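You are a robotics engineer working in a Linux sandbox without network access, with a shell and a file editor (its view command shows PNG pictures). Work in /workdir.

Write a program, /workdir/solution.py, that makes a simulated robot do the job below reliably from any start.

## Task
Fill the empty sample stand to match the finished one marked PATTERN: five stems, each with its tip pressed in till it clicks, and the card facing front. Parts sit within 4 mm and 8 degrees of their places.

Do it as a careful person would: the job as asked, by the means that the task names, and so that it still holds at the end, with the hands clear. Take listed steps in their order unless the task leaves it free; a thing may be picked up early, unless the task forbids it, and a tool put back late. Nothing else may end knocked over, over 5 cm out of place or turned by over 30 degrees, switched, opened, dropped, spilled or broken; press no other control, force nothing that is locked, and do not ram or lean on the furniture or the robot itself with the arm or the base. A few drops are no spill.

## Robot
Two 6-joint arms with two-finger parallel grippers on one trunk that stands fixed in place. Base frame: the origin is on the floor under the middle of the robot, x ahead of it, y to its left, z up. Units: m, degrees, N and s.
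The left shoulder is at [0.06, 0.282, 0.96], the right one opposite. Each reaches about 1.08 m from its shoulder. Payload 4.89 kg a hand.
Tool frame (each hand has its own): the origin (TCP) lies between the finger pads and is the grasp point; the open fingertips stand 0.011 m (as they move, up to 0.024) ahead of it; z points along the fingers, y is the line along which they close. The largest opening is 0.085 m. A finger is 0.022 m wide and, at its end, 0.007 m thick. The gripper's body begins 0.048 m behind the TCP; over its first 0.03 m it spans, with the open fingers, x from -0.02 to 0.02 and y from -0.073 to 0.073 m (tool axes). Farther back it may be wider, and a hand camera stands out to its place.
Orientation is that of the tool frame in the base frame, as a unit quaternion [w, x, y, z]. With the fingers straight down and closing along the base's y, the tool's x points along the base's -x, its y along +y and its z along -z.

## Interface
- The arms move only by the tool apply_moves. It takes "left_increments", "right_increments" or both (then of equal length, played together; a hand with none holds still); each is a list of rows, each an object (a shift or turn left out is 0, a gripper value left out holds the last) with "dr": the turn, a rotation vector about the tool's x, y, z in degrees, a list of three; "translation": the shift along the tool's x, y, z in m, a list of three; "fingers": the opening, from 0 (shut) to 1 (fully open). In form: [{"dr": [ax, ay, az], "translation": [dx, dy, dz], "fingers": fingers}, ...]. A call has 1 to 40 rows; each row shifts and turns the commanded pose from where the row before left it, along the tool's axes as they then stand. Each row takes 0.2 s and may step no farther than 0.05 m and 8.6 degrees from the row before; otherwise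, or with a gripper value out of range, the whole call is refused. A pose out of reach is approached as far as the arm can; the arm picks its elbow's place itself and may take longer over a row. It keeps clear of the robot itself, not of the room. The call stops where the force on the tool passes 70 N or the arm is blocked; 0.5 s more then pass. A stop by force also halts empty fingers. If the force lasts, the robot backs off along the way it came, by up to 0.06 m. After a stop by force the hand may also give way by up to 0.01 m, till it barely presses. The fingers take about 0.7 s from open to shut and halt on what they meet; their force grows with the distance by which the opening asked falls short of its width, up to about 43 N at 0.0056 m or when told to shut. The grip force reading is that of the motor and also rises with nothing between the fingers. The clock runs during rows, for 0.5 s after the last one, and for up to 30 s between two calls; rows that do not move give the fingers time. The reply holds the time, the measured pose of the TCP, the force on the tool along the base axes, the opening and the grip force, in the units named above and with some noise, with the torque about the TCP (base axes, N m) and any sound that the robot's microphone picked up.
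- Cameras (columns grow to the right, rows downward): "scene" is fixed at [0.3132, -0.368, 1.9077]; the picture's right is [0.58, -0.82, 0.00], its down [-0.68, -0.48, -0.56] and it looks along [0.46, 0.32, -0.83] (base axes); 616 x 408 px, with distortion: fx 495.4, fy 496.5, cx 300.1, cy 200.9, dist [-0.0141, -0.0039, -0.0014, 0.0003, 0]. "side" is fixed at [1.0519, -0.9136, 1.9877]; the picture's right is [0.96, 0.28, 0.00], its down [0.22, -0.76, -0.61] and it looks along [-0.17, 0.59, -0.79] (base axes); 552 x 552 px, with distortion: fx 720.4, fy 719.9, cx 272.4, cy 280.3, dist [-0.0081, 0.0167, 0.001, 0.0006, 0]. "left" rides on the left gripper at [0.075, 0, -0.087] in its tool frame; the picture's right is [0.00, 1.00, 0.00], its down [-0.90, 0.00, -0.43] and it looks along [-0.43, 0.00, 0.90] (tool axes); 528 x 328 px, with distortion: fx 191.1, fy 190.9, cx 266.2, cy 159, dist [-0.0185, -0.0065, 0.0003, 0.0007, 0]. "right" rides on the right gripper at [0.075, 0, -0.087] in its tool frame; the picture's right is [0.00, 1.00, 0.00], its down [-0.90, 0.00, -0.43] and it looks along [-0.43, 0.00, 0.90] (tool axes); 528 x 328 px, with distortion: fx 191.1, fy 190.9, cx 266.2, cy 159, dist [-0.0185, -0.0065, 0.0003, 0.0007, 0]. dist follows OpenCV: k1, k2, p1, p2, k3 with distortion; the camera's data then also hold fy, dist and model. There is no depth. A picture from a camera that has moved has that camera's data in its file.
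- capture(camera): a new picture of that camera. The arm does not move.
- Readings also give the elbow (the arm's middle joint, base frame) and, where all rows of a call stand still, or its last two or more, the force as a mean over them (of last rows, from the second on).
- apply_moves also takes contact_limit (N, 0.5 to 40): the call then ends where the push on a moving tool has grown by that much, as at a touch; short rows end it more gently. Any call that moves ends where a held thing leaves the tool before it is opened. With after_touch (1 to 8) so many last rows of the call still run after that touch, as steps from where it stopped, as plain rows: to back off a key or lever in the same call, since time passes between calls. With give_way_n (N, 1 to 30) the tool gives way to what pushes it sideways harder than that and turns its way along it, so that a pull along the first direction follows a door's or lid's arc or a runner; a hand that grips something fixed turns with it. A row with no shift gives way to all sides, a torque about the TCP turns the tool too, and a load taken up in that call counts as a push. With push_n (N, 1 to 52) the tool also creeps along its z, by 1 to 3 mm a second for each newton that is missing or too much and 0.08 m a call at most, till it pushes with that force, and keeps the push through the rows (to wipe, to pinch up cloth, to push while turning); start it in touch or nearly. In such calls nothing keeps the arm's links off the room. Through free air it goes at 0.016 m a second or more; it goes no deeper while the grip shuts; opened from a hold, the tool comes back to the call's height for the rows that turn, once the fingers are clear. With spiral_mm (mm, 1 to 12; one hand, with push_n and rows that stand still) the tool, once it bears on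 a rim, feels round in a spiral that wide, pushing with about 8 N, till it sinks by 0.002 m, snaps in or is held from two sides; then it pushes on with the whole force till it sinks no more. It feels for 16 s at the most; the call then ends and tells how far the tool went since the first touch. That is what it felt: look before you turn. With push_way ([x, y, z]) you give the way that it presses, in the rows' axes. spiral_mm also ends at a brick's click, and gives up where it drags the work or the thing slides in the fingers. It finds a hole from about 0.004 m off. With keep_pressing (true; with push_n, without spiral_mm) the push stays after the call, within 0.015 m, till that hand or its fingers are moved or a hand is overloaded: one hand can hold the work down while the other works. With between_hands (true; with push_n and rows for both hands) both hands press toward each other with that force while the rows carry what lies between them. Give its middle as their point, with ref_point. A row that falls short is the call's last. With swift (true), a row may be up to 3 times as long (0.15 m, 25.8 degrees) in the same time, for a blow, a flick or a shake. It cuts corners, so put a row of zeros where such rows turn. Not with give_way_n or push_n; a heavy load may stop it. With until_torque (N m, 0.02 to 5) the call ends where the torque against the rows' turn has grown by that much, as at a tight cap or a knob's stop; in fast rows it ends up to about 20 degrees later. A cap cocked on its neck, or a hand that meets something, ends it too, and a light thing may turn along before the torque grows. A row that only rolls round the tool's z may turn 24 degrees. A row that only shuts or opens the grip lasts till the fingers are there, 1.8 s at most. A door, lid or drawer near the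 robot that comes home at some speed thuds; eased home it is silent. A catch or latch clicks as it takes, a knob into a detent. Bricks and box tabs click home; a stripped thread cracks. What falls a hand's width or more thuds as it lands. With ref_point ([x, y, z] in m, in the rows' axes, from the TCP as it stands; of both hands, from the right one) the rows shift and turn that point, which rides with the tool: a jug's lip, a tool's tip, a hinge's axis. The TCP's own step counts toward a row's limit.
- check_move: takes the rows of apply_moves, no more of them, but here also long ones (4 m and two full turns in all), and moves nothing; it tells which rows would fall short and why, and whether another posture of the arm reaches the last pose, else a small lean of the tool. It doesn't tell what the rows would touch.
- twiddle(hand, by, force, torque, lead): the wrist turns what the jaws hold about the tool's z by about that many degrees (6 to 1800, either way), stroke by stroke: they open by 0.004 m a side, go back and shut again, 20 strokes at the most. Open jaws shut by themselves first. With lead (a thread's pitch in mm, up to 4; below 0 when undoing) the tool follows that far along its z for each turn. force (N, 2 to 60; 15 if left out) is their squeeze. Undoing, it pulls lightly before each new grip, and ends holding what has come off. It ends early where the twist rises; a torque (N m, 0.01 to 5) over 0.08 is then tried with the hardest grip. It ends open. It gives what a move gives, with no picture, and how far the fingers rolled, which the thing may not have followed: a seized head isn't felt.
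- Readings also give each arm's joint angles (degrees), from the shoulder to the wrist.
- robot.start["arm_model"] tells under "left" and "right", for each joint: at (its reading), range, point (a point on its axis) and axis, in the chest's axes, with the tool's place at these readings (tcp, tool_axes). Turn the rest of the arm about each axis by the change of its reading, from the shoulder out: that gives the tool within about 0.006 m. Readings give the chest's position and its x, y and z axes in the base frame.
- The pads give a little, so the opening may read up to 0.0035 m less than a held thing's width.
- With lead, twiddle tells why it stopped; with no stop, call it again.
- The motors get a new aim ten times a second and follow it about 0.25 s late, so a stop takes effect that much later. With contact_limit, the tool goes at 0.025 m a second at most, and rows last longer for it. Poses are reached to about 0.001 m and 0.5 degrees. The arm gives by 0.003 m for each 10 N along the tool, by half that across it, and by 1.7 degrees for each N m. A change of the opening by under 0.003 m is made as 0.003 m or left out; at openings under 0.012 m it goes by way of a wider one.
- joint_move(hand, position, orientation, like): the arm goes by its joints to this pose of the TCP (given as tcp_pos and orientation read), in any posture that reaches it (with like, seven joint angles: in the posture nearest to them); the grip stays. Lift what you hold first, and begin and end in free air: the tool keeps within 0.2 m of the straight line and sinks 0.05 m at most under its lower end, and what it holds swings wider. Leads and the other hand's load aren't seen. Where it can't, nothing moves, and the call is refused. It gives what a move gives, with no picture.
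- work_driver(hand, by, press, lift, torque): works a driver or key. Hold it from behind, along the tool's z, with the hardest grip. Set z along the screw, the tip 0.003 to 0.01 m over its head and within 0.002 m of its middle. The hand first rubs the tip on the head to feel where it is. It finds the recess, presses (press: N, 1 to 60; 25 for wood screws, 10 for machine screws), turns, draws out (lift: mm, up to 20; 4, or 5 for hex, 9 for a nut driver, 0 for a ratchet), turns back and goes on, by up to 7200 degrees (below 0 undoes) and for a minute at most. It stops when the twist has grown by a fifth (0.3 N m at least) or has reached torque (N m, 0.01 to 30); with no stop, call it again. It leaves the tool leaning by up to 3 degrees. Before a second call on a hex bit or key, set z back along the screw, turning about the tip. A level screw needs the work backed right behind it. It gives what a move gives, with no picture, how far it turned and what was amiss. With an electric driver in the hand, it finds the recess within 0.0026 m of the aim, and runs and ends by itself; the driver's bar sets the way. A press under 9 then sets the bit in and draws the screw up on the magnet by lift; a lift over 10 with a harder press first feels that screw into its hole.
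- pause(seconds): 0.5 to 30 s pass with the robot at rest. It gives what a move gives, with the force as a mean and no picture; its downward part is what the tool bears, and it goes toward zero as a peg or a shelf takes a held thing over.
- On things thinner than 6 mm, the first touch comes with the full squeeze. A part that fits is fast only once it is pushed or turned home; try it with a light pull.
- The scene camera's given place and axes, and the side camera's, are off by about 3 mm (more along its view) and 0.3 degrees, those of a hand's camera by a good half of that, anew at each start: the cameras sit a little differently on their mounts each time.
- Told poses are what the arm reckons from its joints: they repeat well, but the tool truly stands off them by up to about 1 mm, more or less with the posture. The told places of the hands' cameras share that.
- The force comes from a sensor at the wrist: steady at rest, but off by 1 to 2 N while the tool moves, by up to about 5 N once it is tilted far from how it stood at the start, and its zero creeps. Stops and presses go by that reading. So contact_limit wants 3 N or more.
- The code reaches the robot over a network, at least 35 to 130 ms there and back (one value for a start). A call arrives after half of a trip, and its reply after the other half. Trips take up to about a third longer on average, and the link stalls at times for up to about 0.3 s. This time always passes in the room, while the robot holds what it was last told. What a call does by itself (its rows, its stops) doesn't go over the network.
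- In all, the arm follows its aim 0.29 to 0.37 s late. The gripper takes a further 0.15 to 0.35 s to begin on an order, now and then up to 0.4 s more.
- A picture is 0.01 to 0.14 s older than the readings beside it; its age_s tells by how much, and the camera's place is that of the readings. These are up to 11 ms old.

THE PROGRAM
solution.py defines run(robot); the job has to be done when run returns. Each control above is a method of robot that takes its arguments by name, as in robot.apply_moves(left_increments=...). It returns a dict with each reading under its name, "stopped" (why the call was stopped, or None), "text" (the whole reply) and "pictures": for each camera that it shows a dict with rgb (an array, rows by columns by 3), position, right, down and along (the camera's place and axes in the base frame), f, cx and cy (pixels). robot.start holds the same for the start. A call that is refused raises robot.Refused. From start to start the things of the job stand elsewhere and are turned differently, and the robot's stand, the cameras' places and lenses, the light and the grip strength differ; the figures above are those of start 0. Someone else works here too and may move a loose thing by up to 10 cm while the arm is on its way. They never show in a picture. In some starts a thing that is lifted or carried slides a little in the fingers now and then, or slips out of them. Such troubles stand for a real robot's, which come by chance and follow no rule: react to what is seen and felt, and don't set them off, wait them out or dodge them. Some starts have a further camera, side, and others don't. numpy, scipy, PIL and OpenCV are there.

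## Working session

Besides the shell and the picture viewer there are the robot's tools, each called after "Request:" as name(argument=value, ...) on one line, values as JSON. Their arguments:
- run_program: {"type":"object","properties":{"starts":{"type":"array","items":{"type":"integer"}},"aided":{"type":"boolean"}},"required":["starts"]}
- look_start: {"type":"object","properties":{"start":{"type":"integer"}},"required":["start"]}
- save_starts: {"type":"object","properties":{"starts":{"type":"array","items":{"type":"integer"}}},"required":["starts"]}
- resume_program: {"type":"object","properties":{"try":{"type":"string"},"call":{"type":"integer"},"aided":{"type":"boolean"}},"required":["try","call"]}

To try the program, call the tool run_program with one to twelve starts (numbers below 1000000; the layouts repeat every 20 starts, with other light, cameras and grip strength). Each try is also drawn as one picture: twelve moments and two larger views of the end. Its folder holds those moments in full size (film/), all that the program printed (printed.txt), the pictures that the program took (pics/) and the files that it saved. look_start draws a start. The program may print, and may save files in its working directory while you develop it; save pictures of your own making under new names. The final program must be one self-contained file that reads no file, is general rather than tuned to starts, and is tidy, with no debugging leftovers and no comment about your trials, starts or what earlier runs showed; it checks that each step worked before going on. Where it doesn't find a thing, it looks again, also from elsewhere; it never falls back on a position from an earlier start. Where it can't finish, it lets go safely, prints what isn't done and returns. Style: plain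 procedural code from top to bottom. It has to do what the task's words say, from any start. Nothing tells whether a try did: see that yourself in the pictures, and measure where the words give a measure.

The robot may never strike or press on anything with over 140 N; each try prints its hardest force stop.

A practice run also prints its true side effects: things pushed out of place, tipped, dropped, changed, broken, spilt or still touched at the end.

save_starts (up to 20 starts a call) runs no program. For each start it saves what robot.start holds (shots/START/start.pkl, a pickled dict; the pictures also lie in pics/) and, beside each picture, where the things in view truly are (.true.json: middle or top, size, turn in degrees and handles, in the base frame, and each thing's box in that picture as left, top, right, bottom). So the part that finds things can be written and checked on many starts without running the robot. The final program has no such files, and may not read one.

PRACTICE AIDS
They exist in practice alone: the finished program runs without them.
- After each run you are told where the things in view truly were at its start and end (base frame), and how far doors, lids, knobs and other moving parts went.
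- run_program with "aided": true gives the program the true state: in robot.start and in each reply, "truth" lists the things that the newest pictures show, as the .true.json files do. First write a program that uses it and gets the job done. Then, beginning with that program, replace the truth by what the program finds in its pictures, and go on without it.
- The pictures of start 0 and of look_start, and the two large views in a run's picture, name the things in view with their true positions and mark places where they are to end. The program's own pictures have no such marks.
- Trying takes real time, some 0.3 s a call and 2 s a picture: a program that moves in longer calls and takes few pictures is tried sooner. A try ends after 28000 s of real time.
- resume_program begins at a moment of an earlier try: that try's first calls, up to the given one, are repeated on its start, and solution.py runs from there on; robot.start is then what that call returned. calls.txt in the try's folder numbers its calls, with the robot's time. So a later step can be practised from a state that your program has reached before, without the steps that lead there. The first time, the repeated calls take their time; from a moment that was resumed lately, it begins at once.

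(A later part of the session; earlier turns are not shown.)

```bash
cd /workdir && cat src/p3.py
```

```text
# ---------------------------------------------------------------- the things on the bench
# Colours are relative to the bench's top; sizes are in mm.

BLACK, YELLOW, MAROON, ROSE = (0.22, 0.22, 0.22), (1.0, 0.82, 0.25), (0.6, 0.28, 0.38), (0.85, 0.7, 0.75)
CREAM, GREY, WHITE = (1.09, 1.08, 0.98), (0.79, 0.8, 0.81), (0.85, 0.83, 0.77)
PINK, BLUE, GOLD, GREEN = (0.8, 0.47, 0.53), (0.22, 0.37, 0.58), (0.68, 0.52, 0.2), (0.26, 0.48, 0.3)
RED, BROWN, BRASS = (0.62, 0.16, 0.15), (0.4, 0.26, 0.18), (0.53, 0.43, 0.19)
STEEL, FLOCK, SOOT = (0.5, 0.51, 0.51), (0.72, 0.72, 0.69), (0.11, 0.11, 0.11)


def rod(grip, lie, *pieces):
    """A round part made of pieces (colour, (height, radius), ...), measured from its foot.

    grip is the height at which it is held, lie the angle of its axis when it lies on its side."""
    rings = np.array([(h / 1000, np.interp(h, *np.transpose(profile)) / 1000, *colour)
                      for colour, *profile in pieces
                      for h in np.arange(profile[0][0] + 0.75, profile[-1][0], 1.5)])
    heights, radii = rings[:, 0], rings[:, 1]
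    return SimpleNamespace(bodies=[lathe(*profile) for _, *profile in pieces], heights=heights, radii=radii,
                           colours=rings[:, 2:], length=pieces[-1][-1][0] / 1000, grip=grip / 1000, lie=lie,
                           rest=max(radii * np.sin(np.radians(lie)) - heights * np.cos(np.radians(lie))))


SHANK = (WHITE, (0, 1.0), (0.8, 1.5), (6, 1.5))
STEMS = {name + " stem": rod(44, 92, (colour, (0, 9), (19, 9)), (colour, (19, 3.2), (54, 3.2)))
         for name, colour in dict(pink=PINK, white=WHITE, blue=BLUE, gold=GOLD, green=GREEN).items()}
TIPS = {
    "lip brush": rod(16, 87, SHANK, (BRASS, (6, 3.5), (19, 3.7)),
                     (BROWN, (19, 3.7), (23, 4.5), (27, 4.2), (31, 2.8), (36, 0.4))),
    "mascara brush": rod(18, 94, SHANK, (SOOT, (6, 3), (11, 3)), (SOOT, (11, 4.5), (36, 3))),
    "silicone tip": rod(14, 104, SHANK, (RED, (6, 3), (9, 5.2), (12, 6), (17, 5.7), (24, 3.4), (31, 0.5))),
    "flocked tip": rod(20, 91, SHANK, (FLOCK, (6, 3), (18, 4.8), (22, 4.8), (27, 3.8), (31, 2), (32, 0.8))),
    "steel ball tip": rod(20, 77, SHANK, (STEEL, (6, 3), (14, 3)),
                          (STEEL, *[(20 - 6 * np.cos(a), 6 * np.sin(a)) for a in np.linspace(0.1, 3.1, 12)])),
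}
RODS = {**STEMS, **TIPS}

SOCKETS = block([-14], np.arange(2, -3, -1) * 42, [8])
STEM_HOLES = block([0], np.arange(2, -3, -1) * 46, [7])
TIP_HOLES = block([-35], np.arange(2, -3, -1) * 42, [8])
TIP_SEAT = 0.048 * UP
STAND_SLOT, BOARD_SLOT = np.array([0.022, 0, 0.019]), np.array([0.04, 0, 0.014])

CARD = block((-1, -0.9), (-95, 95), (0, 88))
LEANING_CARD = np.vstack([CARD, block((-5, 6), (-96, 96), [89])])
SHAPES = {"card": [CARD], **{name: part.bodies for name, part in RODS.items()}}
LABEL = block((-72, -36), (-60, 60), [0])
MAT = (0.93, 0.93, 0.93)
STAND_BOXES = [((-35, 35), (-110, 110), 19.5), ((14, 30), (-101.5, 101.5), 31)]
BOXES = {"pattern": STAND_BOXES, "stand": STAND_BOXES, "stem board": [((-25, 25), (-115, 115), 12)],
         "tip board": [((-55, 55), (-110, 110), 14), ((32, 48), (-101.5, 101.5), 30)]}


def rim(x, y, z):
    """Points round the front and the ends of a rectangle."""
    return np.vstack([block([-x], span(y, 4), [z]), block(span(x, 4), (-y, y), [z])])


# Each look is a list of (colours, tint tolerance, weight, points of one height).
VIVID = [PINK, BLUE, GOLD, GREEN]
LOOKS = {
    "pattern": [([BLACK], 0.12, 1, block(span(28, 4), span(104, 4), [19])),
                ([YELLOW], 0.12, 2, block(span(8, 4) - 53, span(32, 4), [0])),
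                ([BLACK], 0.12, -1, rim(45, 122, 10))],
    "stand": [([BLACK], 0.12, 1, block(span(32, 4), span(108, 4), [12])),
              ([BLACK], 0.12, -1, rim(46, 122, 0))],
    "tip board": [([MAROON], 0.03, 1, block(span(4, 4) + 40, span(92, 4), [93])),
                  ([MAROON], 0.03, -1, block(span(4, 4) + 40, (-110, -106, -102, 102, 106, 110), [93])),
                  ([ROSE], 0.015, 0.5, block([40], span(92, 4), [50])),
                  ([GREY], 0.02, 0.5, block(span(40, 4) - 10, span(104, 4), [14]))],
    "stem board": [([CREAM], 0.015, 1, block((-21, -17, 17, 21), span(112, 4), [12])),
                   ([CREAM], 0.015, -1, rim(36, 126, 6)),
                   (VIVID, 0.05, 1, block(span(4, 4), np.add.outer(span(92, 46), span(4, 4)).ravel(), [22])),
                   (VIVID, 0.05, -1, block((-18, 0, 18), span(92, 46)[1:] - 23, [22]))],
}


# ---------------------------------------------------------------- finding the stands and boards

def best_spot(pics, look, taken, near, reach):
    """The spot whose colours best match a look, near a point and off the spots already taken."""
    xs, ys = near[0] + span(min(reach, 0.3) + 0.15, 0.004), near[1] + span(reach + 0.15, 0.004)
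    maps = []
    for colours, tint, _, points in look:
        cells = grid(xs, ys, [BENCH + points[0, 2]]).reshape(len(xs), len(ys), 3)
        total, seen = 0.0, 1e-3
        for pic in pics:
            pixels = project(pic, cells)
            weight = (sample(pic.mask, pixels) > 0.99) * nearness(pic, cells)
            image = sample(blur(pic.image, 0.7), pixels)
            total = total + weight * np.max([likeness(image, c, tint=tint) for c in colours], 0)
            seen = seen + weight
        maps.append(np.float32(total / seen))
    centres = grid(xs, ys, [0])
    free = (abs(centres[:, :2] - near[:2]) < [min(reach, 0.3), reach]).all(1)
    for spot in taken:
        free &= distance(centres, [prism(spot, (-55, 55), (-150, 150), 0)]) > 0
    best = (-np.inf, None)
    for yaw in span(45, 3):
        score = 0
        for (_, _, weight, points), likely in zip(look, maps):
            kernel = np.zeros((81, 81), np.float32)
            cells = np.round(points @ turn(UP, yaw).T / 0.004).astype(int) + 40
            np.add.at(kernel, (cells[:, 0], cells[:, 1]), weight / len(points))
            score = score + cv2.filter2D(likely, -1, kernel, borderType=cv2.BORDER_CONSTANT).ravel() * free
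        best = max(best, (score.max(), (*centres[score.argmax(), :2], yaw)))
    return np.array(best[1]), best[0]


def card_pose(name, spot):
    """The pose of a card that stands in the slot of that stand or board."""
    pose = on_bench(spot)
    return carry(pose, BOARD_SLOT if name == "tip board" else STAND_SLOT), pose[1]


def bodies_of(cell, name, spot):
    """The boxes that a stand or board is made of, and its card if it has one."""
    cards = [carry(card_pose(name, spot), CARD)] if name in ("pattern", cell.card_in) else []
    return [carry(on_bench(spot), block(x, y, (0, top))) for x, y, top in BOXES[name]] + cards


def fit_spot(cell, pics, name, guess, reach=0.008):
    """Fit a stand or board to the edges near a guess.  Returns its spot and the fit's support."""
    shifts = grid(span(reach, 0.001), span(reach, 0.001), [0])
    yaws = span(4, 1)
    scores = [edge_scores(pics, bodies_of(cell, name, guess + [0, 0, yaw]), shifts) for yaw in yaws]
    i, j = np.unravel_index(np.argmax(scores), np.shape(scores))
    return fit(pics, lambda spot, _: bodies_of(cell, name, spot), guess + shifts[j] + [0, 0, yaws[i]],
               (0.002, 0.002, 1.5), reaches=(2, 1.5, 1.5))


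# ---------------------------------------------------------------- finding stems and tips

def rod_bodies(name, foot, axis):
    return [carry((foot, turn(swing(UP, axis))), body) for body in RODS[name].bodies]


def place(foot, axis=UP, score=1.0, nest=None):
    """Where a stem or tip is; nest is the number of the hole in which it stands, if any."""
    return SimpleNamespace(foot=foot, axis=axis, score=score, nest=nest)


def middle_of(name, found):
    return found.foot + found.axis * RODS[name].length / 2


def lean_of(found):
    return np.degrees(np.arccos(np.clip(found.axis[2], -1, 1)))


def direction(headings, leans):
    headings, leans = np.radians(np.broadcast_arrays(headings, leans))
    return np.stack([np.cos(headings) * np.sin(leans), np.sin(headings) * np.sin(leans), np.cos(leans)], -1)


def match(pics, name, feet, axes, above=0.0):
    """How well a stem or tip shows at each of the places: its own colours, standing out all round.

    Only what is more than "above" from its foot counts."""
    part, axes = RODS[name], np.broadcast_to(axes, feet.shape)[:, None]
    heights, radii = np.r_[part.heights, -0.003, part.length + 0.003], np.r_[part.radii, 0.003, 0.003]
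    centres = feet[:, None] + heights[:, None] * axes
    total, weights = np.zeros((2, len(feet), len(part.radii)))
    for pic in pics:
        if not sample(pic.mask, project(pic, centres[::5, ::4])).any():
            continue
        sideways = np.cross(axes, centres - pic.eye)
        far, wide = np.linalg.norm(centres - pic.eye, axis=-1), np.linalg.norm(sideways, axis=-1) + 1e-9
        middle = project(pic, centres)
        across = project(pic, centres + sideways * (radii / wide)[..., None]) - middle
        beyond = across * (1 + 1.8 / (np.linalg.norm(across, axis=-1, keepdims=True) + 1e-9))
        inside = sample(pic.image, np.array([middle + 0.45 * across, middle - 0.45 * across]))
        outside = sample(pic.image, np.array([middle + beyond, middle - beyond]))
        ridge = np.sqrt(np.maximum(((outside - inside).prod(0)).sum(-1), 0))[:, :-2]
        body, ends = inside.mean(0)[:, :-2], inside.mean(0)[:, -2:]
        lit = 1 + 0.35 * np.maximum(np.cross(axes, sideways)[:, :-2, 2:] / wide[:, :-2, None], 0)
        shown = likeness(body, lit * part.colours, tint=0.07) * np.tanh(ridge / 0.15)
        apart = np.linalg.norm(ends - np.average(body, 1, part.radii)[:, None], axis=-1).mean(1)
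        shown *= 0.5 + 0.5 * np.minimum(apart / (ridge.mean(1) + 0.02), 1)[:, None]
        seen = sample(pic.mask, np.array([middle + beyond, middle, middle - beyond])).min(0) > 0.99
        weight = (seen * (wide / far) ** 2 * (0.25 / far) ** 3)[:, :-2]
        total, weights = total + shown * weight, weights + weight
    shares = np.sqrt(part.radii) * (part.heights > above)
    covered = np.minimum(weights / 0.15, 1) * shares
    return (covered * total / (weights + 1e-9)).sum(1) / np.maximum(covered.sum(1), 0.75 * shares.sum())


def cover_scores(view, name, pose, shifts):
    """For each shift of a stem or tip, the square mm of change that it covers, less those of no change."""
    part, axis = RODS[name], pose[1][:, 2]
    across = np.multiply.outer(np.outer((-0.6, 0, 0.6), part.radii), unit(np.cross(axis, pose[0] - view.eye)))
    pixels = project(view, pose[0] + part.heights[:, None] * axis + across + shifts[:, None, None])
    changed = np.tanh((np.linalg.norm(sample(view.image, pixels), axis=-1) / 0.1) ** 2)
    return (sample(view.mask, pixels) * (2 * changed - 1) * np.minimum(part.radii, 0.003) * 1000).sum((1, 2))


def standing_score(pics, name, foot, above=0.0):
    steps = span(0.003, 0.0015)
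    return match(pics, name, foot + grid(steps, steps, [0]), UP, above).max()


def assign(pics, names, feet):
    """Give each of the parts its own one of the places where they may stand: {name: (index, score)}."""
    table = np.array([[standing_score(pics, name, foot) for foot in feet] for name in names])
    return {list(names)[i]: (j, table[i, j]) for i, j in zip(*linear_sum_assignment(-table))}


def holes(cell, name, points):
    return carry(on_bench(cell.spots[name]), points)


def nests(cell, name):
    """Where such a part can stand: in the five holes of its board, then at the five places of the stand."""
    board = holes(cell, "stem board", STEM_HOLES) if name in STEMS else holes(cell, "tip board", TIP_HOLES)
    return np.vstack([board, holes(cell, "stand", SOCKETS) + TIP_SEAT * (name in TIPS)])


def in_nest(cell, pics, name, nest):
    foot = nests(cell, name)[nest]
    return place(foot, UP, standing_score(pics, name, foot, 0.022 * (name in STEMS and nest > 4)), nest)


def ground(cell, points):
    """Height of the bench, board or stand under each point."""
    levels = np.full(len(points), BENCH)
    for name, spot in cell.spots.items():
        inside = distance(points * [1, 1, 0], [prism(spot, *BOXES[name][0])]) < 0
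        levels[inside] = BENCH + BOXES[name][0][2] / 1000
    return levels


def level_under(cell, point):
    return ground(cell, point[None])[0]


def ground_grid(cell, xs, ys):
    points = grid(xs, ys, [0])
    return points + np.outer(ground(cell, points), UP)


def lying(name, points, headings):
    """Feet and axes of a part that lies flat with its middle over these points of the ground."""
    part, axes = RODS[name], direction(headings, RODS[name].lie)
    return points + part.rest * UP - axes * [1, 1, 0] * part.length / 2, axes


def probe(image, spots):
    """Look up pixels that are given as complex numbers."""
    return sample(image, np.ascontiguousarray(spots, np.complex64).view(np.float32).reshape(*spots.shape, 2))


def edge_across(view, spots, normals):
    """How clearly an edge with these normals shows at the spots, and whether the spots are in sight."""
    grain, doubled = probe(view.grain, spots), normals * normals
    return grain[..., 0] * doubled.real + grain[..., 1] * doubled.imag, grain[..., 2]


def glance(views, name, feet, axes):
    """A quick score for many places of a part: edges along its sides and at its ends, its colours between.

    The steel ball shows best by its glint, the mascara brush on a black stand by its white shank."""
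    part, total, weights = RODS[name], 0.0, 0.0
    rings = np.linspace(1, len(part.heights) - 2, 9).round().astype(int)
    colours, which = np.unique(part.colours[rings], axis=0, return_inverse=True)
    heights = np.float32(np.r_[part.heights[rings], 0, part.length, part.grip, 0.0035])
    radii, end_radii = np.float32(part.radii[rings]), np.float32([-part.radii[0], part.radii[-1]])
    for view in views:
        foot, axis = np.float32([feet - view.eye, np.broadcast_to(axes, feet.shape)] @ view.axes.T)
        x, y, depth = (foot[:, k, None] + heights * axis[:, k, None] for k in range(3))
        scale = view.raw["f"] / depth
        centres = (x + 1j * y) * scale + (99.5 + 99.5j)
        way = centres[:, 8:9] - centres[:, :1] + 1e-6
        way /= abs(way)
        (left, seen_left), (right, seen_right) = (
            edge_across(view, centres[:, :9] + side * way * radii * scale[:, :9], 1j * way) for side in (1j, -1j))
        ends = np.prod(edge_across(view, centres[:, 9:11] + way * abs(axis[:, 2:]) * scale[:, 9:11] * end_radii, way), 0)
        alike = np.float32(np.dstack([likeness(view.image, 1.2 * colour, 0.45, 0.08) for colour in colours]))
        colour = probe(alike, centres[:, :9]).reshape(len(feet), 9, -1)[:, np.arange(9), which.ravel()]
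        seen, sides = seen_left * seen_right, (left + right + 2 * np.minimum(left, right)) / 4
        score = (seen * (sides + 0.3) * colour).mean(1) + 0.15 * ends.sum(1) * colour.mean(1)
        if name == "steel ball tip":
            score += 0.9 * probe(view.glints, centres[:, 11]) * seen[:, 6]
        if name == "mascara brush":
            score += 0.6 * probe(view.dots, centres[:, 12]) * colour.mean(1)
        total, weights = total + score, weights + seen.mean(1)
    return total / np.maximum(weights, 0.7 * len(views))


def best_few(views, name, feet, axes, count, careful=False):
    scores = glance(views, name, feet, axes) + (match(views, name, feet, axes) if careful else 0)
    order = np.argsort(-scores)[:count]
    return feet[order], np.broadcast_to(axes, feet.shape)[order]


def both_ways(views, name, feet, axes):
    """The best of these places, and the best of those that point the other way."""
    feet, axes = best_few(views, name, *best_few(views, name, feet, axes, 300), 300, True)
    ahead = axes @ axes[0] > 0
    back = (feet + RODS[name].length * axes, -axes) if ahead.all() else (feet[~ahead], axes[~ahead])
    return [(some[:20], ways[:20]) for some, ways in ((feet[ahead], axes[ahead]), back)]


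def lying_places(cell, views, name, point):
    """Many likely places for a part that lies flat near a point, the best in the first view first."""
    steps, headings = span(0.012 + 0.4 * RODS[name].length, 0.002), np.arange(0, 360, 6)
    points = ground_grid(cell, point[0] + steps, point[1] + steps)
    feet, axes = lying(name, np.repeat(points, len(headings), 0), np.tile(headings, len(points)))
    return best_few(views[:1], name, feet, axes, 3000)


def leaning_places(views, name, feet, axes):
    """Two places for a leaning part that looks in the first view as it would in the given places.

    A sweep along the line of sight is followed by a random search that closes in."""
    half, random, places = RODS[name].length / 2, np.random.default_rng(0), []
    nearer, leans = grid(np.arange(-0.012, 0.03, 0.003), span(55, 11) + 90).T
    middles = (feet + half * axes)[:, None] + nearer[:, None] * unit(views[0].eye - feet[0])
    axes = direction(bearing(axes.T)[:, None], leans)
    for feet, axes in both_ways(views, name, (middles - half * axes).reshape(-1, 3), axes.reshape(-1, 3)):
        for spread in (1, 0.7, 0.5, 0.35):
            parents = np.arange(400) % len(feet)
            noise = spread * random.normal(size=(2, 400, 3)) * (np.arange(400) >= len(feet))[:, None]
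            middles, axes = (feet + half * axes)[parents] + 0.002 * noise[0], axes[parents] + 0.12 * noise[1]
            axes /= np.linalg.norm(axes, axis=1, keepdims=True)
            feet, axes = best_few(views, name, middles - half * axes, axes, 20)
        places.append(place(feet[0], axes[0]))
    return places


def hunt(cell, views, name, point):
    """Rough places for a part near a point: those where it is at rest on the ground, and those where it leans."""
    feet, axes = lying_places(cell, views, name, point)
    resting = [place(some[0], ways[0]) for some, ways in both_ways(views, name, feet, axes)]
    steps = span(0.025, 0.001)
    resting.append(place(best_few(views, name, ground_grid(cell, point[0] + steps, point[1] + steps), UP, 1)[0][0]))
    resting += [place(foot) for foot in nests(cell, name) if np.hypot(*(foot - point)[:2]) < 0.02]
    return resting, leaning_places(views, name, feet[:300:2], axes[:300:2])


def settle(views, name, found, free=False):
    """Fit a part closely to the edges of the close-ups; unless it is free, its height and lean are kept."""
    def placed(numbers):
        axis = direction(*numbers[3:])
        return numbers[:3] - axis * RODS[name].length / 2, axis

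    middle, facing = middle_of(name, found), bearing(found.axis)
    along, across, turns = (0.007, 0.001, span(4, 4)) if len(views) > 1 else (0.009, 0.006, span(12, 4))
    if lean_of(found) == 0:
        along, across, turns = 0.003, 0.003, [0]
    shifts = grid(span(along, 0.001), span(across, 0.001), [0])
    shifts = shifts @ [found.axis if free else heading(facing), heading(facing + 90), UP]
    trials = [np.r_[middle, facing + angle, lean_of(found)] for angle in turns]
    scores = [agreement(views, rod_bodies(name, foot, axis), shifts) + match(views, name, foot + shifts, axis) / 2
              for foot, axis in map(placed, trials)]
    i, j = np.unravel_index(np.argmax(scores), np.shape(scores))
    numbers, _ = fit(views, lambda n, _: rod_bodies(name, *placed(n)), trials[i] + np.r_[shifts[j], 0, 0],
                     (0.001, 0.001, 0.002 if free else 1e-6, 3, 5 if free else 0.01), (2, 1.5, 1.5), 0.05)
    foot, axis = placed(numbers)
    looks = glance(views, name, foot[None], axis) + match(views, name, foot[None], axis)
    return place(foot, axis, (agreement(views, rod_bodies(name, foot, axis), np.zeros((1, 3))) + looks / 2)[0])


def at_rest(cell, name, found):
    """The place, set exactly upright, into a hole or flat on the ground if it is nearly so."""
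    middle = middle_of(name, found)
    if lean_of(found) < 8:
        foot = middle - UP * RODS[name].length / 2
        gaps = np.linalg.norm((nests(cell, name) - foot) * [1, 1, 0.4], axis=1)
        if gaps.min() < 0.006:
            return place(nests(cell, name)[gaps.argmin()], UP, found.score, gaps.argmin())
        return place(foot, UP, found.score)
    flat = place(*lying(name, np.r_[middle[:2], level_under(cell, middle)], bearing(found.axis)), found.score)
    nearly = abs(lean_of(found) - RODS[name].lie) < 12 and abs(middle_of(name, flat) - middle)[2] < 0.003
    return flat if nearly else found


def identify(cell, views, name, point):
    """The best fit of a part near a point.

    It counts against a fit if it leans on nothing, runs on like an edge, or lies among the fixtures."""
    resting, leaning = hunt(cell, views, name, point)
    fits = [settle(views, name, found) for found in resting]
    for found in (settle(views, name, found, True) for found in leaning):
        spine = np.linspace(found.foot, found.foot + RODS[name].length * found.axis, 8)
        found.score -= 0.12 if distance(spine, standing_things(cell)).min() < 0.012 else 0.35
        fits.append(found)
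    for found in fits:
        slid = found.foot + np.outer((-0.8, 0.8), RODS[name].length * found.axis)
        found.score -= max(glance(views, name, slid, found.axis).max() - 0.18, 0)
        found.score -= np.clip(15 * (middle_of(name, found)[0] - cell.area[1] + 0.005), 0, 0.55)
    return at_rest(cell, name, max(fits, key=lambda found: found.score))


def screened(pics, bodies, margin=2):
    """The pictures with whatever these bodies cover left out."""
    return [SimpleNamespace(**{**vars(pic), "mask": pic.mask * open_view(pic, bodies, margin)}) for pic in pics]


def known_parts(cell):
    """Bodies that cover the parts already found, those of the pattern, and the cards."""
    feet = holes(cell, "pattern", SOCKETS)
    shown = [(name, feet[index] + TIP_SEAT * (name in TIPS), UP) for name, index in cell.sockets.items()]
    shown += [(name, found.foot, found.axis) for name, found in cell.parts.items()]
    cards = [carry(card_pose(name, cell.spots[name]), LEANING_CARD) for name in ("pattern", cell.card_in) if name]
    return [body for part in shown for body in rod_bodies(*part)] + cards


def bare_bench(cell, pic, area):
    """Mask of the pixels that show an area of the bench itself."""
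    covers = [body for name, spot in cell.spots.items() for body in bodies_of(cell, name, spot)]
    covers += known_parts(cell) + [holes(cell, "pattern", LABEL)]
    tiles = [grid(area[:2], (y, y + 0.051), [BENCH]) for y in np.arange(*area[2:], 0.05)]
    return pic.mask * open_view(pic, covers) * cv2.erode(1 - open_view(pic, tiles, 0), np.ones((3, 3)))


def measure_area(cell, pics):
    """Find the strip of bare bench between the front edge and the fixtures at the back."""
    front, back, right, left = cell.area
    wider = front - 0.06, back + 0.06, right, left
    xs, ys = np.arange(*wider[:2], 0.002), np.arange(right + 0.15, left - 0.1, 0.004)
    cells = grid(xs, ys, [BENCH]).reshape(len(xs), len(ys), 3)
    total, weights = 0.0, 1e-3
    for pic in pics:
        pixels = project(pic, cells)
        weight = (sample(bare_bench(cell, pic, wider), pixels) > 0.99) * nearness(pic, cells)
        total = total + weight * likeness(sample(pic.image, pixels), MAT, 0.2, 0.05)
        weights = weights + weight
    bare = xs[total.sum(1) / weights.sum(1) > 0.65]
    cell.area = (bare[0] - 0.035, bare[-1], right, left) if len(bare) > 100 else (front - 0.035, back, right, left)


def scenery(cell, pic):
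    """The picture as a record of what belongs to the room: all but the bare bench of the work area."""
    return SimpleNamespace(**{**vars(pic), "mask": 1 - bare_bench(cell, pic, cell.area)})


def specks(cell, pics, records, count):
    """The points of the ground where something small stands out most that is not in the records.

    Each record is an earlier picture from the place of the one that it goes with."""
    front, back, right, left = cell.area
    xs, ys = np.arange(front, back + 0.06, 0.0015), np.arange(right - 0.08, left + 0.08, 0.0015)
    points = ground_grid(cell, xs, ys).reshape(len(xs), len(ys), 3)
    cells, near, total, weights = points + 0.005 * UP, np.ones((3, 3)), 0.0, 0.3
    for pic, record in zip(pics, records):
        pixels, old_pixels = project(pic, cells), project(record, cells)
        plain = cv2.medianBlur(np.uint8(np.clip(pic.image * 160, 0, 255)), 21) / np.float32(160)
        now, then = sample(blur(pic.image, 0.8), pixels), sample(blur(record.image, 0.8), old_pixels)
        then *= np.median((pic.image + 0.05) / (record.image + 0.05), axis=(0, 1))
        change = np.linalg.norm(now - np.clip(now, cv2.erode(then, near), cv2.dilate(then, near)), axis=-1)
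        odd = np.minimum(np.linalg.norm(now - sample(plain, pixels), axis=-1),
                         change + (sample(record.mask, old_pixels) < 0.5) * (xs < back + 0.005)[:, None])
        weight = (sample(pic.mask, pixels) > 0.99) * nearness(pic, cells)
        total, weights = total + weight * np.sqrt(odd), weights + weight
    strength = blur(np.float32(total / weights), 2.5)
    peaks = np.flatnonzero(strength == cv2.dilate(strength, np.ones((17, 17))))
    peaks = peaks[np.argsort(-strength.ravel()[peaks])[:count]]
    return list(zip(strength.ravel()[peaks], points.reshape(-1, 3)[peaks]))


def suspects(cell, pics, records, names):
    """Points where these parts may be, each with a score, the likeliest first."""
    pics, scored = screened(pics, known_parts(cell)), []
    for strength, point in specks(cell, pics, records, 14):
        near = sorted(pics, key=lambda pic: -nearness(pic, point) * sample(pic.mask, project(pic, point)))
        views = [close_up(pic, point) for pic in near[:3]]
        places = {name: best_few(views, name, *lying_places(cell, views, name, point), 100) for name in names}
        looks = max((glance(views, name, *places[name]) + match(views, name, *places[name])).max() for name in names)
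        scored.append((strength + looks / 2, point))
    for name, nest in itertools.product(names, range(10)):
        found = in_nest(cell, pics, name, nest)
        scored.append((2 * found.score, found.foot + 0.011 * UP))
    return sorted(scored, key=lambda entry: -entry[0])


def card_shows(pics, pose):
    """How well the dark band along the top of the card's front shows, if the card stands in this pose."""
    points = carry(pose, block([-1], span(88, 4), (76, 79, 82)))
    total, weights = 0.0, 1e-3
    for pic in pics:
        pixels, square = project(pic, points), (points - pic.eye) @ pose[1][:, 0]
        weight = (sample(pic.mask, pixels) > 0.99) * nearness(pic, points) * np.maximum(square, 0) ** 2
        total, weights = total + weight * likeness(sample(pic.image, pixels), MAROON, tint=0.03), weights + weight
    return float(np.mean(total / weights))
```

```bash
cd /workdir && cat src/p4.py
```

```text
# ---------------------------------------------------------------- planning

HOVER_OPENING = 0.05
WATCH_OPENING = 0.02
RAISED = 0.045


def bounding(spot, body):
    """The prism round a body, square to a spot."""
    points = local(on_bench(spot), body) * 1000
    low, high = points.min(0), points.max(0)
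    return prism(spot, (low[0], high[0]), (low[1], high[1]), high[2])


def standing_things(cell, skip=()):
    """Prisms round the stands, the boards, the cards and the parts."""
    prisms = [prism(cell.spots["pattern"], (-23, -5), (-93, 93), 98)]
    for name, spot in cell.spots.items():
        count = 3 if name == "pattern" or "card" not in skip else 2
        prisms += [bounding(spot, body) for body in bodies_of(cell, name, spot)[:count]]
    for name, found in cell.parts.items():
        if name not in skip:
            prisms += [bounding((*found.foot[:2], bearing(found.axis)), body)
                       for body in rod_bodies(name, found.foot, found.axis)]
    return prisms


def obstacles(cell, skip=(), level=BENCH):
    """Whatever stands higher than a level, with fences for the fixtures round the work area.

    The rear fence makes room for a skipped part that lies beyond it."""
    front, back, right, left = cell.area
    back = max([back] + [middle_of(name, cell.parts[name])[0] + 0.025 for name in skip if name in cell.parts])
    fences = [prism((back, 0, 0), (0, 500), (-900, 900), 50), prism((back, 0, 0), (35, 500), (-900, 900), 110),
              prism((front, left, 0), (0, 500), (60, 500), 50), prism((front, right, 0), (0, 500), (-500, -60), 50)]
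    return [box for box in fences + standing_things(cell, skip) if box[-1] > level + 0.002]


def hands_for(point):
    return sorted(SIDE, key=lambda hand: -SIDE[hand] * (point[1] - 0.03))


def arm_points(hand, pose, width):
    """Points on the gripper and round the wrist."""
    ball = 0.06 * grid(*[(-1, 0, 1)] * 3) / np.sqrt(2)
    return np.vstack([carry(pose, hand_points(width)), *(centre + ball for centre in posture(hand, pose)[1])])


def viewpoint(cell, hand, target, options, skip=(), other_arm=None):
    """The hand's pose for the first of the options that gives a free view of a target.

    An option is the line of sight and the way of the fingers, each (azimuth, tilt), and the distance.
    While parts are lost, the hand keeps above anything that they may be."""
    prisms, screens = obstacles(cell, skip), standing_things(cell, skip)
    prisms.append(prism((0, 0, 0), (0, 2000), (-2000, 2000), 0 if other_arm else 62))
    if not other_arm:
        prisms.append(prism(cell.spots["stand"], (-23, -5), (-93, 93), 92))
    for line, fingers, reach in options:
        sight, axes, away = tool(*line)[:, 2], tool(*fingers), np.arange(0.008, reach, 0.004)
        pose = target - reach * sight - axes @ cell.mounts[hand][0], axes
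        if not posture(hand, pose):
            continue
        if (distance(target - np.outer(away, sight), screens) < np.minimum(away / 5, 0.006)).any():
            continue
        if clearance(hand, pose, hand_points(WATCH_OPENING), prisms) < 0.015:
            continue
        if other_arm and other_arm.query(arm_points(hand, pose, WATCH_OPENING), 1, 0, 2, 0.03)[0].min() < 0.02:
            continue
        return pose
    return None


def close_views(lines, reaches=(0.17, 0.2, 0.24)):
    """Options for viewpoint along these lines of sight, such that the fingers don't hide the target."""
    ways = [(azimuth, tilt) for azimuth in (0, 45, -45, 90, -90) for tilt in (0, 20, -20, 35, -35, 50)]
    for reach, line, fingers in itertools.product(reaches, lines, ways):
        x, y, z = tool(*line)[:, 2] @ tool(*fingers)
        if -0.45 * z < x < 0.1 * z and abs(y) < 0.7 * z:
            yield line, fingers, reach


def lies(found):
    return found.axis[2] < 0.8


def floor_for(cell, name, height):
    """How far down the fingers may go at a height along a part: to the ground, or a little under one that leans."""
    found = cell.parts[name]
    centre = found.foot + height * found.axis
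    return max(level_under(cell, centre), centre[2] - 0.009 if lies(found) else BENCH)


def gripping(pose, grip, width, endwise=False):
    """A way to take a thing: the hand's pose, the thing's pose in the shut hand, and the opening before."""
    return SimpleNamespace(pose=pose, grip=grip, width=width, endwise=endwise, hand=None, handy=True)


def standing_grips(cell, name, hand):
    """Slanting grips, as deep as the room over the ground allows."""
    found, part = cell.parts[name], RODS[name]
    centre, lean = found.foot + part.grip * found.axis, turn(swing(UP, found.axis))
    room = centre[2] - floor_for(cell, name, part.grip) - 0.0015
    for tilt in (40, 45, 34, 50, 25) if name in TIPS else (38, 45, 30, 52, 20, 10):
        sin, cos = np.sin(np.radians(tilt)), np.cos(np.radians(tilt))
        deep = np.clip((room - 0.011 * sin) / cos, 0.004, 0.007)
        between_pads = [max(0.011 - (room - deep * cos) / sin, -0.002), 0, 0.024 - deep]
        for azimuth in -SIDE[hand] * np.array([0, 15, -15, 30, -30, 45, -45, 60, -60, 80, -80]):
            axes = lean @ tool(azimuth, tilt)
            pose = centre - axes @ between_pads, axes
            yield gripping(pose, compose(inverse(pose), (found.foot, lean @ turn(UP, azimuth))), 0.024)


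def lying_grip(cell, name, height, tilt, skew, flip=1, slide=0.0, least=0.0):
    """A grip at a height along a part, with the corners of the pads right under it.

    A part that is taken a little askew turns square as the fingers shut; one taken by its ends does not."""
    found, part = cell.parts[name], RODS[name]
    azimuth, endwise = bearing(found.axis) + 90 - 90 * flip, abs(skew) > 50
    axes = tool(azimuth + skew, flip * tilt)
    x, y, _ = (np.outer(part.heights - height, found.axis * [1, 1, 0]) @ tool(azimuth + skew, 0)).T
    thick = 2 * (abs(y) + part.radii * np.cos(np.radians(skew)))[abs(x) < 0.016].max()
    corner = [0.011 * np.sign(flip * tilt) + slide, 0, finger_end(thick if endwise else 0)]
    floor = np.r_[(found.foot + height * found.axis)[:2], floor_for(cell, name, height) + 0.001]
    shut = axes if endwise else tool(azimuth, flip * tilt)
    attitude = turn(UP, azimuth) @ turn([0, 1, 0], flip * lean_of(found))
    grip = compose(inverse((floor - shut @ corner, shut)), (found.foot, attitude))
    return gripping((floor - axes @ corner, axes), grip, round(max(thick + 0.008, least), 3), endwise)


def card_grips(cell, hand):
    card = card_pose(cell.card_in, cell.spots[cell.card_in])
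    for tilt, along in ((0, 0), (15, 0), (25, 0.02), (35, 0.02), (35, 0.05), (45, 0.05), (50, 0.075), (60, 0.08)):
        for flip in (1, -1):
            axes = tool(cell.spots[cell.card_in][2] - flip * SIDE[hand] * 90, flip * tilt)
            pose = carry(card, [0, SIDE[hand] * along, 0.078]) - axes @ [0, 0, 0.012], axes
            yield gripping(pose, compose(inverse(pose), card), 0.02)


def goal_of(cell, name, turned=0):
    """The pose in which a thing is to end; stems and tips may be turned about their axes."""
    if name == "card":
        return card_pose("stand", cell.spots["stand"])
    socket = holes(cell, "stand", SOCKETS[cell.sockets[name]])
    return socket + TIP_SEAT * (name in TIPS), turn(UP, cell.spots["stand"][2] + turned)


def at_goal(cell, name):
    return name in cell.parts and cell.parts[name].nest == 5 + cell.sockets[name]


def stem_for(cell, tip):
    return next(name for name in STEMS if cell.sockets[name] == cell.sockets[tip])


def riders(cell, name):
    """The tip that is pressed into this stem, if there is one."""
    return [tip for tip in cell.pressed if stem_for(cell, tip) == name]


def partners(cell, name):
    return [name, stem_for(cell, name)] if name in TIPS else [name, *riders(cell, name)]


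def imagined(cell, gone=(), **parts):
    """The cell as it would be with some parts gone and others in new places."""
    kept = {name: found for name, found in cell.parts.items() if name not in gone}
    return SimpleNamespace(**{**vars(cell), "parts": {**kept, **parts}})


def depth_of(name):
    """How far a thing goes in."""
    return 0.006 if name in TIPS else 0.012


def plan_put(cell, name, hand, grip):
    """How the thing is turned to suit the hand, and the pose from which the other hand watches."""
    yaw, side = cell.spots["stand"][2], SIDE[hand]
    skip = partners(cell, name)
    prisms = obstacles(cell, skip)
    for turned in (0,) if name == "card" else (45, 35, 55, 25, 15, 0, -15):
        goal = goal_of(cell, name, -side * turned)
        pose = compose(goal, inverse(grip))
        column = [shifted(pose, rise * UP) for rise in (0, RAISED / 2, RAISED)]
        if not all(posture(hand, stage) for stage in column):
            continue
        if clearance(hand, pose, hand_points(0.022), prisms) < (0.002 if name == "card" else 0.004):
            continue
        other_arm = cKDTree(np.vstack([arm_points(hand, stage, 0.022) for stage in column]))
        if name == "card":
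            options = [((yaw + side * off, 50), (yaw + side * (off - 20), 45), reach)
                       for reach in (0.2, 0.23, 0.26, 0.3) for off in (10, 25, 40)]
        else:
            slopes = (70, 62) if name in TIPS else (55, 62)
            options = [((yaw + side * (apart - turned), slope), (yaw + side * (apart - turned - aside), slope - slant), reach)
                       for reach in (0.13, 0.15, 0.18, 0.22) for slope in slopes for apart in (100, 85, 70)
                       for aside, slant in ((25, 5), (38, 5), (30, 15)) if apart - turned <= 70]
        target = goal[0] + (0.04 if name == "card" else depth_of(name)) * UP
        view = viewpoint(cell, OTHER[hand], target, options, skip, other_arm)
        if view:
            return -side * turned, view
    return None


def plan_pick(cell, name):
    """A hand and a grip with which the thing can go straight to its place."""
    found = cell.parts.get(name)
    prisms = obstacles(cell, [name, *riders(cell, name)], floor_for(cell, name, RODS[name].grip) if found else BENCH)
    for hand in hands_for(found.foot if found else cell.spots[cell.card_in]):
        if name == "card":
            grips = card_grips(cell, hand)
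        elif lies(found):
            grips = (lying_grip(cell, name, RODS[name].grip, angle - lean_of(found), skew, least=0.022)
                     for skew in (0, 6, -6, 12, -12) for angle in (44, 40, 48, 36, 52))
        else:
            grips = standing_grips(cell, name, hand)
        hopeless = []
        for plan in grips:
            if any(np.allclose(plan.grip[1], axes) for axes in hopeless):
                continue
            if clearance(hand, plan.pose, hand_points(plan.width), prisms) < 0.004:
                continue
            if plan_put(cell, name, hand, plan.grip):
                plan.hand = hand
                return plan
            hopeless.append(plan.grip[1])
    return None


def plan_rescue(cell, name):
    """The handiest grip with which an awkwardly placed part can be moved elsewhere.

    Tight grips are risked only once the card is out of the way; after each miss the choice varies."""
    part = RODS[name]
    around = functools.cache(lambda height: obstacles(cell, [name, *riders(cell, name)], floor_for(cell, name, height)))
    heights = [(part.grip, 0), (part.grip - 0.007, 0.3), (part.grip + 0.006, 0.4)] + [(0.01, 0.2)] * (name in STEMS)
    options = [(cost + abs(tilt) / 50 + abs(skew) / 40, height, tilt, skew, 0) for height, cost in heights
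               for tilt in span(45, 15) for skew in span(45, 15)]
    options += [(1.5 + abs(tilt) / 60 + 40 * abs(slide), part.length / 2, tilt, 90, slide)
                for tilt in span(30, 15) for slide in span(0.007, 0.0035)]
    best, merit, random = None, -np.inf, np.random.default_rng(len(cell.misses))
    for hand, flip, (cost, height, tilt, skew, slide) in itertools.product(SIDE, (1, -1), options):
        cost += 0.2 * hands_for(cell.parts[name].foot).index(hand) + random.uniform(0, 0.2 * len(cell.misses))
        if 2 - cost > merit:
            plan = lying_grip(cell, name, height, tilt, skew, flip, slide)
            room = clearance(hand, plan.pose, hand_points(plan.width), around(height))
            if room > (-0.002 if cell.card_in == "stand" else 0.002) and 400 * min(room, 0.005) - cost > merit:
                best, merit = plan, 400 * min(room, 0.005) - cost
                best.hand, best.handy = hand, room > 0.002 and not plan.endwise
    return best


def in_the_way(cell, name):
    """The fewest stems that have to leave the stand before a part among them can be taken."""
    middle = middle_of(name, cell.parts[name])
    near = sorted((stem for stem in STEMS if at_goal(cell, stem)),
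                  key=lambda stem: np.linalg.norm(cell.parts[stem].foot - middle))
    plans = [plan_rescue(imagined(cell, [part for stem in near[:count] for part in partners(cell, stem)]), name)
             for count in range(4)]
    costs = [count + 2.5 * (not plan.handy) if plan else np.inf for count, plan in enumerate(plans)]
    return near[:np.argmin(costs)]


def plan_lay(cell, upright):
    """The hand's pose that puts the held part on a free patch of the bench, and that patch.

    Unless it is to stand upright it is laid as flat as may be, and if possible so that it can go
    straight to its place from there."""
    name, hand, grip = cell.held.name, cell.held.hand, cell.held.grip
    prisms, (front, back, right, left), stand = obstacles(cell), cell.area, cell.spots["stand"]
    points = grid(np.arange(front + 0.09, back - 0.08, 0.02), np.arange(right + 0.1, left - 0.1, 0.02), [BENCH])
    room = np.minimum(distance(points, prisms), 0.06) - 0.03 * abs(points[:, 1] - stand[1] + 0.12)
    room -= upright * 0.3 * np.maximum(0.2 - abs(points[:, 1] - stand[1]), 0)
    shape = np.vstack([hand_points(0.012), carry(grip, np.vstack(SHAPES[name]))])
    choice = None
    for share in (1, 0.7, 0.4, 0)[:1 if upright else 4]:
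        for point, azimuth in itertools.product(points[np.argsort(-room)[:24]], (45, -45, 80, -80, 135, -135, 0)):
            axis = tool(azimuth, 0) @ grip[1][:, 2]
            axes = turn(swing(axis, UP if upright else direction(bearing(axis), RODS[name].lie)), share) @ tool(azimuth, 0)
            middle = axes @ carry(grip, UP * RODS[name].length / 2)
            pose = point - np.r_[middle[:2], (shape @ axes[2]).min()], axes
            if clearance(hand, pose, hand_points(0.05), prisms) > 0.008:
                laid = place(point) if upright else place(*lying(name, point, bearing(axis)))
                if share < 1 or plan_pick(imagined(cell, **{name: laid}), name):
                    return pose, point
                choice = choice or (pose, point)
        if choice:
            return choice
    raise Setback(f"there is no room to put the {name} down")
```

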